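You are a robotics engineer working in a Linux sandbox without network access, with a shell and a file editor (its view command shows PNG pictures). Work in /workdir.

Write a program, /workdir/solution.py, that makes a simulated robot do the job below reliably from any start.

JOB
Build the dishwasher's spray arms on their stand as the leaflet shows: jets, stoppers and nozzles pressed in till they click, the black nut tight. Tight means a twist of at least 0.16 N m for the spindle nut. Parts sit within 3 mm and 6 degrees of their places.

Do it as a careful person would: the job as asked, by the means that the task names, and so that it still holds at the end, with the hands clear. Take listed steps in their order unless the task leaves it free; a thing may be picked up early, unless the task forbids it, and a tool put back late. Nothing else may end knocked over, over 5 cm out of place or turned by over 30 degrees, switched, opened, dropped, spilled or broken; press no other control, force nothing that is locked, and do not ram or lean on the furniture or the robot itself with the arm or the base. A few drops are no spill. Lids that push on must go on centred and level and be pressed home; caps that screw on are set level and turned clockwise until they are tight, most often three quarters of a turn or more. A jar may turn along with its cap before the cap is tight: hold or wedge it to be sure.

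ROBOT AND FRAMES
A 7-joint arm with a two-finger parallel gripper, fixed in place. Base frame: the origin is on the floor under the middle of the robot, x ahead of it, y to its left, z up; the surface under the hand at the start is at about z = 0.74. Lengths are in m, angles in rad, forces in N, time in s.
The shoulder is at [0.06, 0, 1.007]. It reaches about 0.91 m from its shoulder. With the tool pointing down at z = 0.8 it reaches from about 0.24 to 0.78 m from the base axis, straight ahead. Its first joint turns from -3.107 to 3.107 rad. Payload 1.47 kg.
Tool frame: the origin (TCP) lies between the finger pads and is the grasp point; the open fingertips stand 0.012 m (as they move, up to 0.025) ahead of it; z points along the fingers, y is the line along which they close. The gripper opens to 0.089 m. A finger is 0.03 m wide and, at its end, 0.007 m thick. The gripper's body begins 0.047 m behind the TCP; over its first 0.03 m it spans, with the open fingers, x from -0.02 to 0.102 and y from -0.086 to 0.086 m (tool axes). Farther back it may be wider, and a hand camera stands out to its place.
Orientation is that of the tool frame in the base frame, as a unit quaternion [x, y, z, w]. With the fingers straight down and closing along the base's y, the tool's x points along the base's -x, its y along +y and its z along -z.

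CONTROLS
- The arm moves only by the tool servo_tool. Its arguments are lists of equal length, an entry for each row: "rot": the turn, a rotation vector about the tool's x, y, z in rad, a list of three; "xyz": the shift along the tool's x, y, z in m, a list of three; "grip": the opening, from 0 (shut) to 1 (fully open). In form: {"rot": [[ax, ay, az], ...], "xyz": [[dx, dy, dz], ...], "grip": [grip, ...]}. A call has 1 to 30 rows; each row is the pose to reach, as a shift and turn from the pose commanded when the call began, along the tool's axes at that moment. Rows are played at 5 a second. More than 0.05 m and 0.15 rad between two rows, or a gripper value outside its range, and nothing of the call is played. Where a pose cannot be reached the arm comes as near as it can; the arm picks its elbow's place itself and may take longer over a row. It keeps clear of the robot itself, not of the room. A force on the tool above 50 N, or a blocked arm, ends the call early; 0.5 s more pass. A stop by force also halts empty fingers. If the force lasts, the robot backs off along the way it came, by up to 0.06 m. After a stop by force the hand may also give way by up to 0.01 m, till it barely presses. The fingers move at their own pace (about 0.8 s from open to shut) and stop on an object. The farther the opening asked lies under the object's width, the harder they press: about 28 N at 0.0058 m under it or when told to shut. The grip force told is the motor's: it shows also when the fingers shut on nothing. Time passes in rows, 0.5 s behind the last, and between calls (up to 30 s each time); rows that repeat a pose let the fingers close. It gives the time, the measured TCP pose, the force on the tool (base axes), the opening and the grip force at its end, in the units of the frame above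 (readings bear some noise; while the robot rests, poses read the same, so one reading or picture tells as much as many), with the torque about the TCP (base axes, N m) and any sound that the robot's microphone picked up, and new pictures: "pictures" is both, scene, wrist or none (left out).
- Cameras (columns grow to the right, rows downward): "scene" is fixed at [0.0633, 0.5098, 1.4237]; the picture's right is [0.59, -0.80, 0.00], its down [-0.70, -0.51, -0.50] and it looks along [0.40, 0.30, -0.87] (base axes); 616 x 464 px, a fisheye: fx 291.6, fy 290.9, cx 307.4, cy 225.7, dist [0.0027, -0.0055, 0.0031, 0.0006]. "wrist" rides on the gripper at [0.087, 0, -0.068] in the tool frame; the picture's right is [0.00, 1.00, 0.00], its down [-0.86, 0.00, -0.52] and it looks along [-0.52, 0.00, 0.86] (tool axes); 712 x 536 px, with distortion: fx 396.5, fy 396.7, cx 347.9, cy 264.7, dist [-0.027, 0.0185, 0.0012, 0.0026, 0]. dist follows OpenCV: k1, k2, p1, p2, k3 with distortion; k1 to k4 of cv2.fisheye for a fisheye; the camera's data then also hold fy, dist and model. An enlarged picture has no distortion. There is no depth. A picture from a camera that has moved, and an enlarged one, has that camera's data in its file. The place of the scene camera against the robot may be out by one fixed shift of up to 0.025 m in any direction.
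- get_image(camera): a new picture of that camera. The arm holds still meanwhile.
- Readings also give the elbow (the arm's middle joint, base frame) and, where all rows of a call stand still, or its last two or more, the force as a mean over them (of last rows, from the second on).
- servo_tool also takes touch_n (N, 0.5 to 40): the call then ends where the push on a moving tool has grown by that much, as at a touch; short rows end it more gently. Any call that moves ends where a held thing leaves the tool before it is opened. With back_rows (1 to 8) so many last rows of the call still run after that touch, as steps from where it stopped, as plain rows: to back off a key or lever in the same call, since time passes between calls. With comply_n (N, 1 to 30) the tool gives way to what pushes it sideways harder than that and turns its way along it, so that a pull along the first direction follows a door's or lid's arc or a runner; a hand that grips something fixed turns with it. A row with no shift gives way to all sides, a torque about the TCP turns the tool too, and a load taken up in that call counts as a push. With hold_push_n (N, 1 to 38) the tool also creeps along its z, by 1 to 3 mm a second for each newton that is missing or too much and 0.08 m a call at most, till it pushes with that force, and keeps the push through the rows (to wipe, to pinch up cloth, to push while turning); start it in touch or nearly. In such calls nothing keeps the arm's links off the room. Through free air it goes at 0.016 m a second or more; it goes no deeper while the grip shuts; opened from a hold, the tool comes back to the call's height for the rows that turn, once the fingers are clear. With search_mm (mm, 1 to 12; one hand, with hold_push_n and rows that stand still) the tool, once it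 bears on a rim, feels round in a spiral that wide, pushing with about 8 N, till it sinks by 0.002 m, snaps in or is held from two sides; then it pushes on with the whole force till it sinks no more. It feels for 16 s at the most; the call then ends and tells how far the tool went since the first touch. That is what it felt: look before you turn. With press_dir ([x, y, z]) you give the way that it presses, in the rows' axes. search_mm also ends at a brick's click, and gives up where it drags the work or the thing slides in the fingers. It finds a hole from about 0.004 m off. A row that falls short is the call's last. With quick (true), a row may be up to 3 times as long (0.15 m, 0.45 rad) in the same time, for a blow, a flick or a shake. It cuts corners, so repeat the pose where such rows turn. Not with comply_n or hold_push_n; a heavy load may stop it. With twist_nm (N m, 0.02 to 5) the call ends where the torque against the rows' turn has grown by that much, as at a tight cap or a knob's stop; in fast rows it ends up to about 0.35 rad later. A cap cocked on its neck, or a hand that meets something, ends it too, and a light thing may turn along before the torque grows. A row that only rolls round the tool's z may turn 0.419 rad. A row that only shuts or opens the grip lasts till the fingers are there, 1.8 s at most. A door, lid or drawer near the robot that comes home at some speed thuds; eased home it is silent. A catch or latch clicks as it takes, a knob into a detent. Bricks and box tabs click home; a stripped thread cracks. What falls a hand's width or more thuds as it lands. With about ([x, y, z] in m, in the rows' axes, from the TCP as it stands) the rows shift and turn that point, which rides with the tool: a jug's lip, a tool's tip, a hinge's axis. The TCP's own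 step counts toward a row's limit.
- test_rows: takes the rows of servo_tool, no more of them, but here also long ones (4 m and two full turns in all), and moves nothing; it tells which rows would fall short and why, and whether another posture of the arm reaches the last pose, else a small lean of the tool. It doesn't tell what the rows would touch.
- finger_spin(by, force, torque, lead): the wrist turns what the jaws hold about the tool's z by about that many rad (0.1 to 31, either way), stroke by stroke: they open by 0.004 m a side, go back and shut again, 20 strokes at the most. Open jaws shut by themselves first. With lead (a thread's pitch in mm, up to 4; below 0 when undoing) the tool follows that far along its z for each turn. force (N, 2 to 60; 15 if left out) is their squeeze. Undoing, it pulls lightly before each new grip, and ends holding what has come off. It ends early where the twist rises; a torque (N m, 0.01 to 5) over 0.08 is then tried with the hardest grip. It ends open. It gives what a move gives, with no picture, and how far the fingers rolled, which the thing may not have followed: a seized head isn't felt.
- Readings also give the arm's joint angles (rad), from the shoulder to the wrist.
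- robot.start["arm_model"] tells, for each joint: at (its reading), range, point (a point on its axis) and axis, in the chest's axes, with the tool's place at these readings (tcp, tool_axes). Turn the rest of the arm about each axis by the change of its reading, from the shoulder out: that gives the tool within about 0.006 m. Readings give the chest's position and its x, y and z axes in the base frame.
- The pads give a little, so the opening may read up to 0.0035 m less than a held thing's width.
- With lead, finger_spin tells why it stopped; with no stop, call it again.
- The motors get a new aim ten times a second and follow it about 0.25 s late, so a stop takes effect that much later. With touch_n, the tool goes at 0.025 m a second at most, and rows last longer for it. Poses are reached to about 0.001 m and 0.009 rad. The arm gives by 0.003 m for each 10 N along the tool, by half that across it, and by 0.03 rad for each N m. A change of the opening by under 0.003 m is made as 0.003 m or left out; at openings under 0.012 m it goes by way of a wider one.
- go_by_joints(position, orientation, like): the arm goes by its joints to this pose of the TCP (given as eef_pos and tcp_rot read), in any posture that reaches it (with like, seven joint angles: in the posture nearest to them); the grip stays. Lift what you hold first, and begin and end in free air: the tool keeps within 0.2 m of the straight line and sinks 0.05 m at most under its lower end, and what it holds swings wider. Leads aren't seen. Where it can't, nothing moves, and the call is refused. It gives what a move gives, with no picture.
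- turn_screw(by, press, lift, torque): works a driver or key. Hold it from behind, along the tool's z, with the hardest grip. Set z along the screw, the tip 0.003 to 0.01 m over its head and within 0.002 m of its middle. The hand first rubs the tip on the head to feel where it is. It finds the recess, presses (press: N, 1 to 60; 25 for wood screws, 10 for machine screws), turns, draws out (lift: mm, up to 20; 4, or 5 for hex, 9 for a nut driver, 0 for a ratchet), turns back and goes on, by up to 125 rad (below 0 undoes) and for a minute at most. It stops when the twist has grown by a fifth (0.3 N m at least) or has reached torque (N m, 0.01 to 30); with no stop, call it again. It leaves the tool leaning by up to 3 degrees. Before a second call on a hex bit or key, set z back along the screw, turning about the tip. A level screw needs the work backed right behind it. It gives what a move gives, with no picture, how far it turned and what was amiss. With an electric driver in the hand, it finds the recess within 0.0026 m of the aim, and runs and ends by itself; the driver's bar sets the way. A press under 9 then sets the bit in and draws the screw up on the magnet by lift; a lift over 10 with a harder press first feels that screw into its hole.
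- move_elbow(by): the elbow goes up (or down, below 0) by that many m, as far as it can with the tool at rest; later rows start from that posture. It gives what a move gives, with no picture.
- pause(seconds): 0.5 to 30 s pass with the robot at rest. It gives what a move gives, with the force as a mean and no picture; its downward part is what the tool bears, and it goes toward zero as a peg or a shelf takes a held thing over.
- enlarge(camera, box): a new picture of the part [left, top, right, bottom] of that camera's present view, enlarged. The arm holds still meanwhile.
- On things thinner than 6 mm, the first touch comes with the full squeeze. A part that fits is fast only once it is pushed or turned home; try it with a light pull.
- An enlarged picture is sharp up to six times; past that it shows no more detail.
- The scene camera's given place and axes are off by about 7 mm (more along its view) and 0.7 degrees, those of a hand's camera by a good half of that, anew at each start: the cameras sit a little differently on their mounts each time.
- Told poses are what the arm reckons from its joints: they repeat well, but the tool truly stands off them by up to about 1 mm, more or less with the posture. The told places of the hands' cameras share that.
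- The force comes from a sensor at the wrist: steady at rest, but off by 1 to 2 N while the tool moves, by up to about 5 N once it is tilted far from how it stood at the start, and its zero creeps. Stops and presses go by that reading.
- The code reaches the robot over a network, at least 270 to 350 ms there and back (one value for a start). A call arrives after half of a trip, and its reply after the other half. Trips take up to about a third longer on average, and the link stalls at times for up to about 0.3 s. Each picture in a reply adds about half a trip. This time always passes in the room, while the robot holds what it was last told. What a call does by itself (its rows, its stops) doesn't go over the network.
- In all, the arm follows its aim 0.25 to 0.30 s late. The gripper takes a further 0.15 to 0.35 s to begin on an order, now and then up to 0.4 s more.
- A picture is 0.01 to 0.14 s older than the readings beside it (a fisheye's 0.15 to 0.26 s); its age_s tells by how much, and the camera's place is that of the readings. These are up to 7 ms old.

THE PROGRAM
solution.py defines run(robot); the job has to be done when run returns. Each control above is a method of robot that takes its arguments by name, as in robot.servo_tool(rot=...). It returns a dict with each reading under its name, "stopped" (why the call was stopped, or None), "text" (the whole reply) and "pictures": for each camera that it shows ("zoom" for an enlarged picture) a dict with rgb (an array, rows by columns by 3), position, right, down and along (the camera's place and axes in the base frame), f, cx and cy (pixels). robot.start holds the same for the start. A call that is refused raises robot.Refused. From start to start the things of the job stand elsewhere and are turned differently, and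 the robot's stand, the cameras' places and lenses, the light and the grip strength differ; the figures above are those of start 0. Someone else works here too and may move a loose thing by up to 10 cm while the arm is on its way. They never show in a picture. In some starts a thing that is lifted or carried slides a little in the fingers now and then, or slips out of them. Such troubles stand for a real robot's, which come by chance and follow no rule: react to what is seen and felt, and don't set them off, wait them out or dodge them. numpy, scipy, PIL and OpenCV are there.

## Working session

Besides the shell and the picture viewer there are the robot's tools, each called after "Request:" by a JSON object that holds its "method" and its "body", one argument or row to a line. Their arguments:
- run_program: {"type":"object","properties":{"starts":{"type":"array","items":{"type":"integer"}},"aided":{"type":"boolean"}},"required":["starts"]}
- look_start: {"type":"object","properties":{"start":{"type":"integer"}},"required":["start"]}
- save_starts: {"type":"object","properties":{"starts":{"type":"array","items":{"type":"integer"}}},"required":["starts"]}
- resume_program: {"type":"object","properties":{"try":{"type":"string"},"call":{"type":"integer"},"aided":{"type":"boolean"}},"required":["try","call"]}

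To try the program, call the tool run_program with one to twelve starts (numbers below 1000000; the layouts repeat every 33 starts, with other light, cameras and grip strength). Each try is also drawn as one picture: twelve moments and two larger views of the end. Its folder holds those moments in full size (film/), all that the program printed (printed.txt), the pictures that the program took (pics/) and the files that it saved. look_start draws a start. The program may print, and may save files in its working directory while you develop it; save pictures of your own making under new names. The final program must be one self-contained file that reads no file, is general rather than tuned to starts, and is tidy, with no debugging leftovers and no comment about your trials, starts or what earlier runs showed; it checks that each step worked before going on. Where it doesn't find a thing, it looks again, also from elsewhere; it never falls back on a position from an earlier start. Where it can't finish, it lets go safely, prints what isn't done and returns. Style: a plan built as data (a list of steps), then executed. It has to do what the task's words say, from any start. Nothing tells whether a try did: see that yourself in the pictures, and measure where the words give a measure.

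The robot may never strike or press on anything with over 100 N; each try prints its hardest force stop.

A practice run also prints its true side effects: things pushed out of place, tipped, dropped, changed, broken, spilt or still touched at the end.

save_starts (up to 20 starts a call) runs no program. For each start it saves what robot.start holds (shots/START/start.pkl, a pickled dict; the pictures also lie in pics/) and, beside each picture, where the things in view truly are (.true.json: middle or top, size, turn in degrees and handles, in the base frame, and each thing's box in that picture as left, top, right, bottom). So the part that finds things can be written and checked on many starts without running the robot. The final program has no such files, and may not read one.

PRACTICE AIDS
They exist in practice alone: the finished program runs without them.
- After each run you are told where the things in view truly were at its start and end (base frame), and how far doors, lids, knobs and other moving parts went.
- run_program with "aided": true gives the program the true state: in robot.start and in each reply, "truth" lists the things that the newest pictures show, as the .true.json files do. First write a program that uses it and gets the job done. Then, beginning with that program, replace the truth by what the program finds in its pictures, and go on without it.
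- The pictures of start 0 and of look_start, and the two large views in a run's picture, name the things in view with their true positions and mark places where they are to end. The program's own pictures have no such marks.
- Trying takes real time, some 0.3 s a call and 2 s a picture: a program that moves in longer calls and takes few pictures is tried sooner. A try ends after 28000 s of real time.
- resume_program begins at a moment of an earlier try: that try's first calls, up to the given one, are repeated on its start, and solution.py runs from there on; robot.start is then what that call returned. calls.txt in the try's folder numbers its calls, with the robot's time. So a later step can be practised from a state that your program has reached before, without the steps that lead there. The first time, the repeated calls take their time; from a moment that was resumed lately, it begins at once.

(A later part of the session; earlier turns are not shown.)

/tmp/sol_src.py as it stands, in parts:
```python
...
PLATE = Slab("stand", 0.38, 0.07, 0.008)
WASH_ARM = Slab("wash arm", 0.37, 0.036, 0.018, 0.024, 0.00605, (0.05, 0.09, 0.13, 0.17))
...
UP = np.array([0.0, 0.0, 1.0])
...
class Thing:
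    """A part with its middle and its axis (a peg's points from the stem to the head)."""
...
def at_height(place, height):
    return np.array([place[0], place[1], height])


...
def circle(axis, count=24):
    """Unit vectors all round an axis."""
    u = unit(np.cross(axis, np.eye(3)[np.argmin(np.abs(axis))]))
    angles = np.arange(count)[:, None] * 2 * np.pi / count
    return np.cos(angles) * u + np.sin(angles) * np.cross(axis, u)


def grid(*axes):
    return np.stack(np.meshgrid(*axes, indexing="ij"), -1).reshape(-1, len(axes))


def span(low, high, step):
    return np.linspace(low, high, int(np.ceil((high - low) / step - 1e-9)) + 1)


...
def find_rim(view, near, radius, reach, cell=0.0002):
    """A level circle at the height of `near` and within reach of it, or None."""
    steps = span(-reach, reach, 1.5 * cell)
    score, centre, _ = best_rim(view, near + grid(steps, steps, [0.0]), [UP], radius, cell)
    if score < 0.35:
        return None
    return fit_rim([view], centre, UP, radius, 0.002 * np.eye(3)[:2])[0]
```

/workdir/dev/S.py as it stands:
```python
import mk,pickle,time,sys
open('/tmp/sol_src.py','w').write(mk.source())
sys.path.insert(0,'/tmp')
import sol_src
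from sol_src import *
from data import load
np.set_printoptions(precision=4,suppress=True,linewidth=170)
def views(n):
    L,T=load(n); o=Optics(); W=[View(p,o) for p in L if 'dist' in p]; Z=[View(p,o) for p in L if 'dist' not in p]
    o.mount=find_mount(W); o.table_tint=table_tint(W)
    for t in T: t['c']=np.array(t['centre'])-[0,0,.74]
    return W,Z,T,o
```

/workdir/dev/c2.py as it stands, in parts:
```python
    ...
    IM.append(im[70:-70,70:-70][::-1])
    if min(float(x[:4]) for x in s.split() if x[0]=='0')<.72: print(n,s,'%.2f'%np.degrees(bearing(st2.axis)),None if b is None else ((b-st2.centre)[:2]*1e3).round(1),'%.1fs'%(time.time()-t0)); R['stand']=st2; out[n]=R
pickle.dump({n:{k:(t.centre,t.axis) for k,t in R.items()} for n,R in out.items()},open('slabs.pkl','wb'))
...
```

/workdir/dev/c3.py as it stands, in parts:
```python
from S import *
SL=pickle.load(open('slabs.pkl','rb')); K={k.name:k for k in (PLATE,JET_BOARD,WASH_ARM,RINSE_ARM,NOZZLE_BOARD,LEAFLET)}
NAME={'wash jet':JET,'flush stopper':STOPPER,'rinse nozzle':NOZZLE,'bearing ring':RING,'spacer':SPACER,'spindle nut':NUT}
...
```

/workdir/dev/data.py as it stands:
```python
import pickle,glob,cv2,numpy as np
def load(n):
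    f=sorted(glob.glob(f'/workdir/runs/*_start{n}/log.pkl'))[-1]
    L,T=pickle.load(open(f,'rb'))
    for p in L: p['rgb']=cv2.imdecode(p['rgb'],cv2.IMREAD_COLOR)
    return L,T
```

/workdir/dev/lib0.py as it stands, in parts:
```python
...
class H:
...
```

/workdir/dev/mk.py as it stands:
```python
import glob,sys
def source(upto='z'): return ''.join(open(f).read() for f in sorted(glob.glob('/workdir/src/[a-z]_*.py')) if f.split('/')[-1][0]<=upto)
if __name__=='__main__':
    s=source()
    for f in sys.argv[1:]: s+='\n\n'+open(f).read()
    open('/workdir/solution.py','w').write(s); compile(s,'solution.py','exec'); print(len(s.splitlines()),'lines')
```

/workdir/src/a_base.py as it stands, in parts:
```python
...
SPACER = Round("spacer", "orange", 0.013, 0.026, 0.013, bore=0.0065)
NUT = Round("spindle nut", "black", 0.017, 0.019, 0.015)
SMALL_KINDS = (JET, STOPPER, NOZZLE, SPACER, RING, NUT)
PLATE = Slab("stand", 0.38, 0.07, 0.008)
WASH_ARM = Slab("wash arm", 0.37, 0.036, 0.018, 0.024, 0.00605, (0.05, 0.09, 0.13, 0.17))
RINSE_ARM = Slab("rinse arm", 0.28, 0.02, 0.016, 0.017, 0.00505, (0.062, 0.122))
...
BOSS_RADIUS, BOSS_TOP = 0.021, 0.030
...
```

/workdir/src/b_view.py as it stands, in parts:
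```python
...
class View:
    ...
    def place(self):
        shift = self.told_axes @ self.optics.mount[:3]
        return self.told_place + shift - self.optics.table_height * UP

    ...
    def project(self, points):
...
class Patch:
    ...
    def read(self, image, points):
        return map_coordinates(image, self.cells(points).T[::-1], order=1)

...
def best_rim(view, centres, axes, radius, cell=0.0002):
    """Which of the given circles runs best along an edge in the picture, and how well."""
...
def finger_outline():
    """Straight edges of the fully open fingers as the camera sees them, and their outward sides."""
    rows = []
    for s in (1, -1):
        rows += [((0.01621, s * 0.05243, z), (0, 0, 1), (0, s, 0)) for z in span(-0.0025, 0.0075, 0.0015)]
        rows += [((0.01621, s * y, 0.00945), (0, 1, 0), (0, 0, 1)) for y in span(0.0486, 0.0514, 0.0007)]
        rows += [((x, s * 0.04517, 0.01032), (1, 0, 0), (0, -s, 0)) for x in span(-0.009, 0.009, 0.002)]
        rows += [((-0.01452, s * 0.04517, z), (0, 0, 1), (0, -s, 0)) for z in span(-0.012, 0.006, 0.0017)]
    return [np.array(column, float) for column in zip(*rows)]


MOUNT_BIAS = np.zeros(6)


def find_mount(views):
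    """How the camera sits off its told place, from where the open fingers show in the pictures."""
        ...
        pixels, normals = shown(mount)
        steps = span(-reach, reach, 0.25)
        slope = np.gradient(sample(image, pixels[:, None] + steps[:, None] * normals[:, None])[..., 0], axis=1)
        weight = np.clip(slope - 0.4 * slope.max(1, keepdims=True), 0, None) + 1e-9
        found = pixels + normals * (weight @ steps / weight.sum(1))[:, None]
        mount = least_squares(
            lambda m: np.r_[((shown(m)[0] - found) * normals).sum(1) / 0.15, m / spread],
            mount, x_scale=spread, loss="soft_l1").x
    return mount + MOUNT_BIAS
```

View /tmp/m.png

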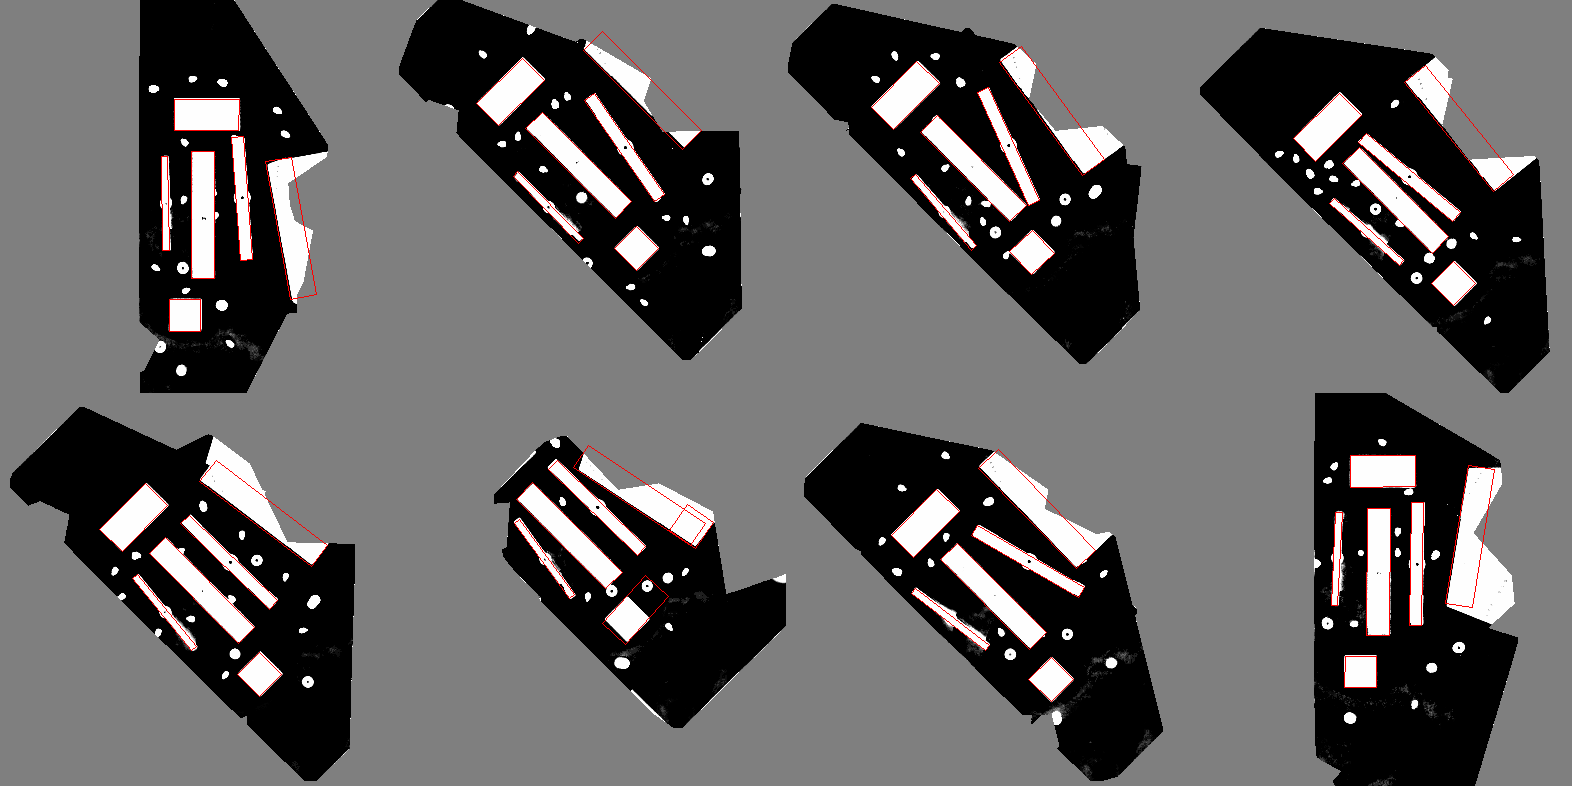

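```bash
cd /workdir/dev; sed -i "s/; R\['stand'\]=st2; out\[n\]=R/\n    R['stand']=st2; out[n]=R/" c2.py; python3 c2.py | cut -c1-150; python3 c3.py | tail -40
```

```text
37  stand 0.93 jet bo 0.86 wash a 0.90(4.0,0.3) rinse  0.83(3.7,-0.5) nozzle 0.88 leafle 0.61 134.87 [0.5 0.9] 2.7s
38  stand 0.89 jet bo 0.82 wash a 0.88(4.1,0.5) rinse  0.84(2.8,-0.3) nozzle 0.83 leafle 0.70 134.81 [ 1.2 -0.1] 2.5s
40  stand 0.85 jet bo 0.84 wash a 0.87(5.3,-0.2) rinse  0.81(1.7,-0.1) nozzle 0.84 leafle 0.69 135.13 [ 1.3 -0.9] 2.7s
46  stand 0.91 jet bo 0.51(598.6,89.6) wash a 0.86(1.9,0.2) rinse  0.85(4.8,-0.1) nozzle 0.48(338.8,80.2) leafle 0.64(65.2,0.7) 134.98 [-0.1 -0.9] 2.9
50  stand 0.91 jet bo 0.75(4.8,-89.5) wash a 0.86(6.4,0.1) rinse  0.79(0.9,-0.1) nozzle 0.82 leafle 0.62 134.81 [ 0.7 -0.2] 2.4s
52  stand 0.93 jet bo 0.84 wash a 0.90(4.5,-0.0) rinse  0.85(5.0,-0.2) nozzle 0.88 leafle 0.67 134.97 [ 0.9 -0.1] 2.6s
{'wash jet', 'spacer', 'spindle nut', 'bearing ring', 'rinse nozzle', 'wash arm', 'flush stopper', 'rinse arm'}
36 jet [ -1.67  -0.23   0.16 -27.53   0.95   0.  ] [-0.6887 -0.725   0.    ] 90 -106.0
39 spindle nut [-1.16 -1.1  -0.5   0.    0.61  5.  ] [0. 0. 1.] 0 21.0
40 jet [ 0.52  1.31  0.16 17.7   0.97  0.  ] [0.6198 0.7847 0.    ] 90 124.0
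43 jet [-1.57 -0.96  8.    0.    0.87  0.  ] [ 0.  0. -1.] 0 62.0
45 jet [-0.22 -0.56  0.16 40.13  0.96  0.  ] [-0.7866 -0.6175  0.    ] 90 178.0
49 spindle nut [-0.42 -1.35 -0.5   0.    0.57  5.  ] [0. 0. 1.] 0 5.0
50 jet [ 0.9   3.54  0.16 -0.18  0.94  0.  ] [0.9407 0.3391 0.    ] 90 -160.0
64 spacer [ 0.56  3.05 -0.    0.    0.84  3.  ] [0. 0. 1.] 0 -3.0
[-0.4472 -0.1915] [0.4808 0.3489] 0.08743936550326464
jet 192 [0.0521 0.105  0.0585 0.0036 0.9572] [0.9509 0.9722 0.6714 3.8612 0.0122] 0.8735397429098432
stopper 64 [ 0.114   0.0292  0.1287 -0.2839  0.9656] [0.8117 0.9413 0.174  0.4628 0.0088] 0.9342211447912621
nozzle 119 [ 0.19    0.2575 -0.28   -0.3005  0.9183] [0.9412 0.8216 0.     0.6049 0.02  ] 0.8319849642914791
spacer 32 [ 0.2617  0.3023 -0.      0.      0.8255] [0.9347 0.9251 0.     0.     0.0651] 0.6905564863084551
bearing ring 64 [0.2354 0.0819 0.5    0.     0.9593] [0.9319 0.8841 0.     0.     0.012 ] 0.9085417532325427
spindle nut 21 [ 0.0679 -0.1371 -0.5     0.      0.8414] [1.0418 0.9249 0.     0.     0.0984] 0.5713060510996137
```

View /tmp/m.png

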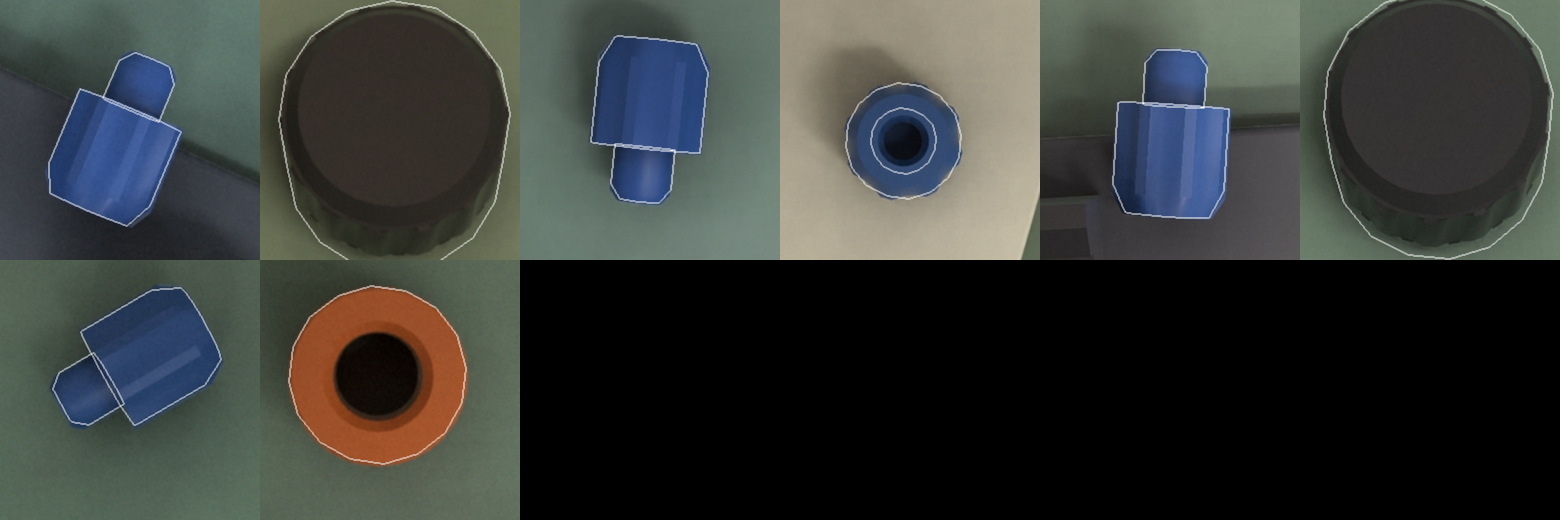

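```bash
cd /workdir/dev; cat > c4.py <<'E'
from S import *
SL=pickle.load(open('slabs.pkl','rb')); IM=[]; RN=[]; RW=[]; LW=[]
for n in range(33,66):
    W,Z,T,o=views(n); st=Thing(PLATE,*SL[n]['stand']); wa=Thing(WASH_ARM,*SL[n]['wash arm'])
    for z in Z:
        q=z.picture.get('part')
        if q and 'nut' in q['name']:
            c=np.array(q['centre'])*[1,1,0]+[0,0,.019]; s=span(-.003,.003,.0003)
            r=[(best_rim(z,c+grid(s,s,[0]),[UP],r,.00025)[0],r) for r in span(.013,.0172,.0002)]; RN.append([x[0] for x in r])
        for sg in(1,-1):
            c=st.centre+sg*.15*st.axis+[0,0,.025]; u=z.project(c)
            if 170<u[0]<540 and 150<u[1]<390 and len(IM)<8:
                im=(255*(z.rgb/255.)**.5).astype(np.uint8)
                for lo,hi,col in(([-.01,-.026,.008],[.01,.026,.039],(255,0,0)),([-.01,-.026,.039],[.01,-.019,.055],(255,255,0)),([-.01,.019,.039],[.01,.026,.055],(255,255,0))):
                    P=z.project(at_height(c,0)+grid(*zip(lo,hi))@np.array([st.axis,st.across,UP]))
                    for p in P: cv2.circle(im,(int(p[0]),int(p[1])),2,col,-1)
                IM.append(cv2.getRectSubPix(im,(400,400),(int(u[0]),int(u[1]))))
    v=Z[0]
    for h in(.05,-.05):
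        c=at_height(wa.centre+h*wa.axis,.018); u=v.project(c); s=span(-.007,.007,.0004)
        if 40<u[0]<670 and 40<u[1]<500: RW.append([best_rim(v,c+grid(s,s,[0]),[UP],r,.00025)[0] for r in span(.004,.007,.0002)])
    v=min(W[1:],key=lambda v:np.linalg.norm(v.place-wa.centre)); H=[]
    for h in (-.17,-.13,-.09,-.05,.05,.09,.13,.17):
        c=at_height(wa.centre+h*wa.axis,.018); u=v.project(c)
        if 20<u[0]<690 and 20<u[1]<500:
            m=find_rim(v,c,.006,.007,.0006)
            if m is not None: H.append((h,(m-wa.centre)@wa.axis))
    if len(H)>5: H=np.array(H); LW.append((np.polyfit(H[:,0],H[:,1],1)[0]-1)*(v.place[2]-.018)*1e3)
print(np.c_[span(.013,.0172,.0002),np.mean(RN,0),np.min(RN,0)].T); print(np.c_[span(.004,.007,.0002),np.mean(RW,0)].T,len(RW)); print(np.round(LW,1),np.median(LW))
IM+=[IM[0]*0]*(8-len(IM)); cv2.imwrite('/tmp/m.png',np.vstack([np.hstack(IM[:4]),np.hstack(IM[4:])])[...,::-1])
E
python3 c4.py
```

```text
[[0.013  0.0132 0.0134 0.0136 0.0138 0.014  0.0142 0.0144 0.0146 0.0148 0.015  0.0152 0.0154 0.0156 0.0158 0.016  0.0162 0.0164 0.0166 0.0168 0.017  0.0172]
 [0.3296 0.3438 0.3676 0.4227 0.6153 0.7675 0.7728 0.6527 0.4959 0.563  0.6119 0.6476 0.6633 0.6514 0.7343 0.7965 0.7985 0.7926 0.7351 0.6631 0.6242 0.5949]
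 [0.2849 0.2835 0.2918 0.3085 0.3673 0.5389 0.4827 0.4085 0.383  0.4053 0.4614 0.5147 0.4837 0.4578 0.4444 0.5857 0.6799 0.6536 0.587  0.5517 0.5191 0.4951]]
[[0.004  0.0042 0.0044 0.0046 0.0048 0.005  0.0052 0.0054 0.0056 0.0058 0.006  0.0062 0.0064 0.0066 0.0068 0.007 ]
 [0.5011 0.5289 0.5252 0.5281 0.508  0.4958 0.522  0.5436 0.5359 0.4916 0.4833 0.5609 0.6521 0.6881 0.6696 0.5838]] 6
[ 1.6  0.1  0.7  0.7  0.8  1.5 -0.1  1.9 -0.5  1.1  0.5 -1.1 -0.3 -0.2  1.6 -0.4  1.2  4.6  0.9  0.3 -0.6  1.5 -1.3 -0.3  0.4  1.4  1.8  1.7  1.6  2.1 -0.3  1.2  1.5] 0.7653116093589815
```

View /tmp/m.png

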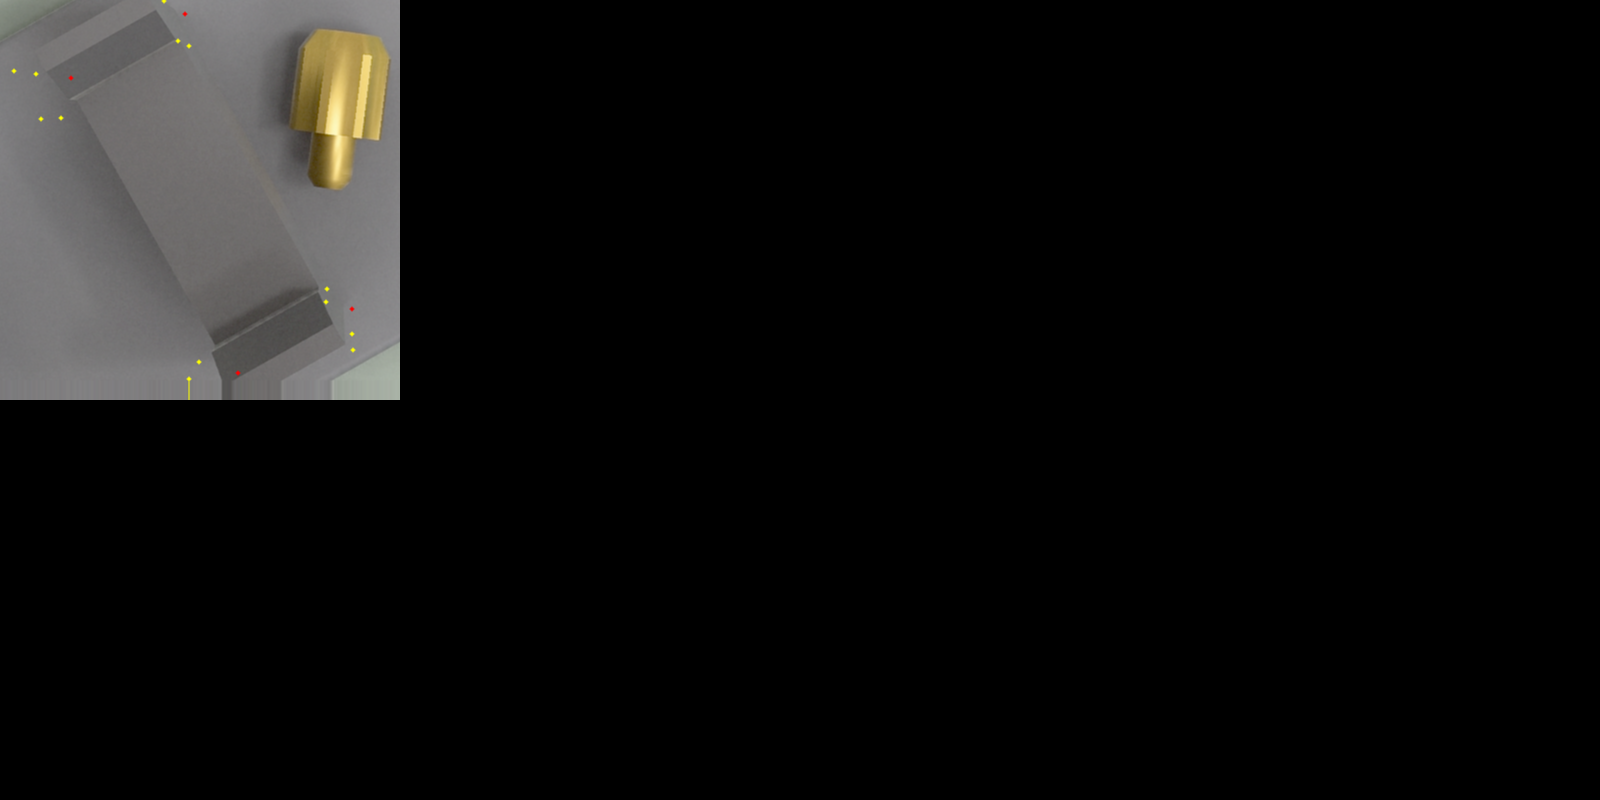

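```bash
cd /workdir/dev; python3 - <<'E'
f='../src/b_view.py'; s=open(f).read()
s=s.replace("0.01621","0.01569").replace("0.00945","0.01031").replace("0.01032","0.01118").replace("-0.01452","-0.01504")
s=s.replace("MOUNT_BIAS = np.zeros(6)\n\n\n","").replace("return mount + MOUNT_BIAS","return mount")
open(f,'w').write(s)
f='../src/a_base.py'; s=open(f).read()
s=s.replace("0.024, 0.00605,","0.024, 0.00655,").replace('0.017, 0.019, 0.015)','0.0165, 0.019, 0.0141)')
open(f,'w').write(s)
E
cat > c5.py <<'E'
from S import *
SL=pickle.load(open('slabs.pkl','rb')); acc={}
for n in range(33,66):
    W,Z,T,o=views(n); st=Thing(PLATE,*SL[n]['stand'])
    b=find_rim(Z[0],at_height(st.centre,BOSS_TOP),BOSS_RADIUS,.008,.0004)
    for v in W[1:]:
        for sg in(1,-1):
            c=at_height(b,0)+sg*.15*st.axis; d=v.place-c; u=v.project(c+[0,0,.03])
            k=d@st.axis
            if abs(k)>.8*d[2] and 40<u[0]<670 and 40<u[1]<330:
                a,z=np.meshgrid(np.arange(-.04,.04,.00025),np.arange(.08,0,-.00025))
                X=c+np.sign(k)*.0085*st.axis+a[...,None]*st.across+z[...,None]*UP
                im=cv2.remap(v.rgb,v.project(X).astype(np.float32),None,cv2.INTER_CUBIC); im=np.clip(im*2.,0,255).astype(np.uint8); im[::40,::4]=(255,0,0); im[::4,::40]=(255,0,0)
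                acc[abs(k)/d[2]]=im
I=[acc[k] for k in sorted(acc)[-5:]]; print(sorted(acc)[-5:]); cv2.imwrite('/tmp/m.png',np.hstack(I)[...,::-1])
E
python3 c5.py
```

```text
[np.float64(0.8069561462327756), np.float64(0.8122514352048508), np.float64(0.8351970438670339), np.float64(0.8388333261773357)]
```

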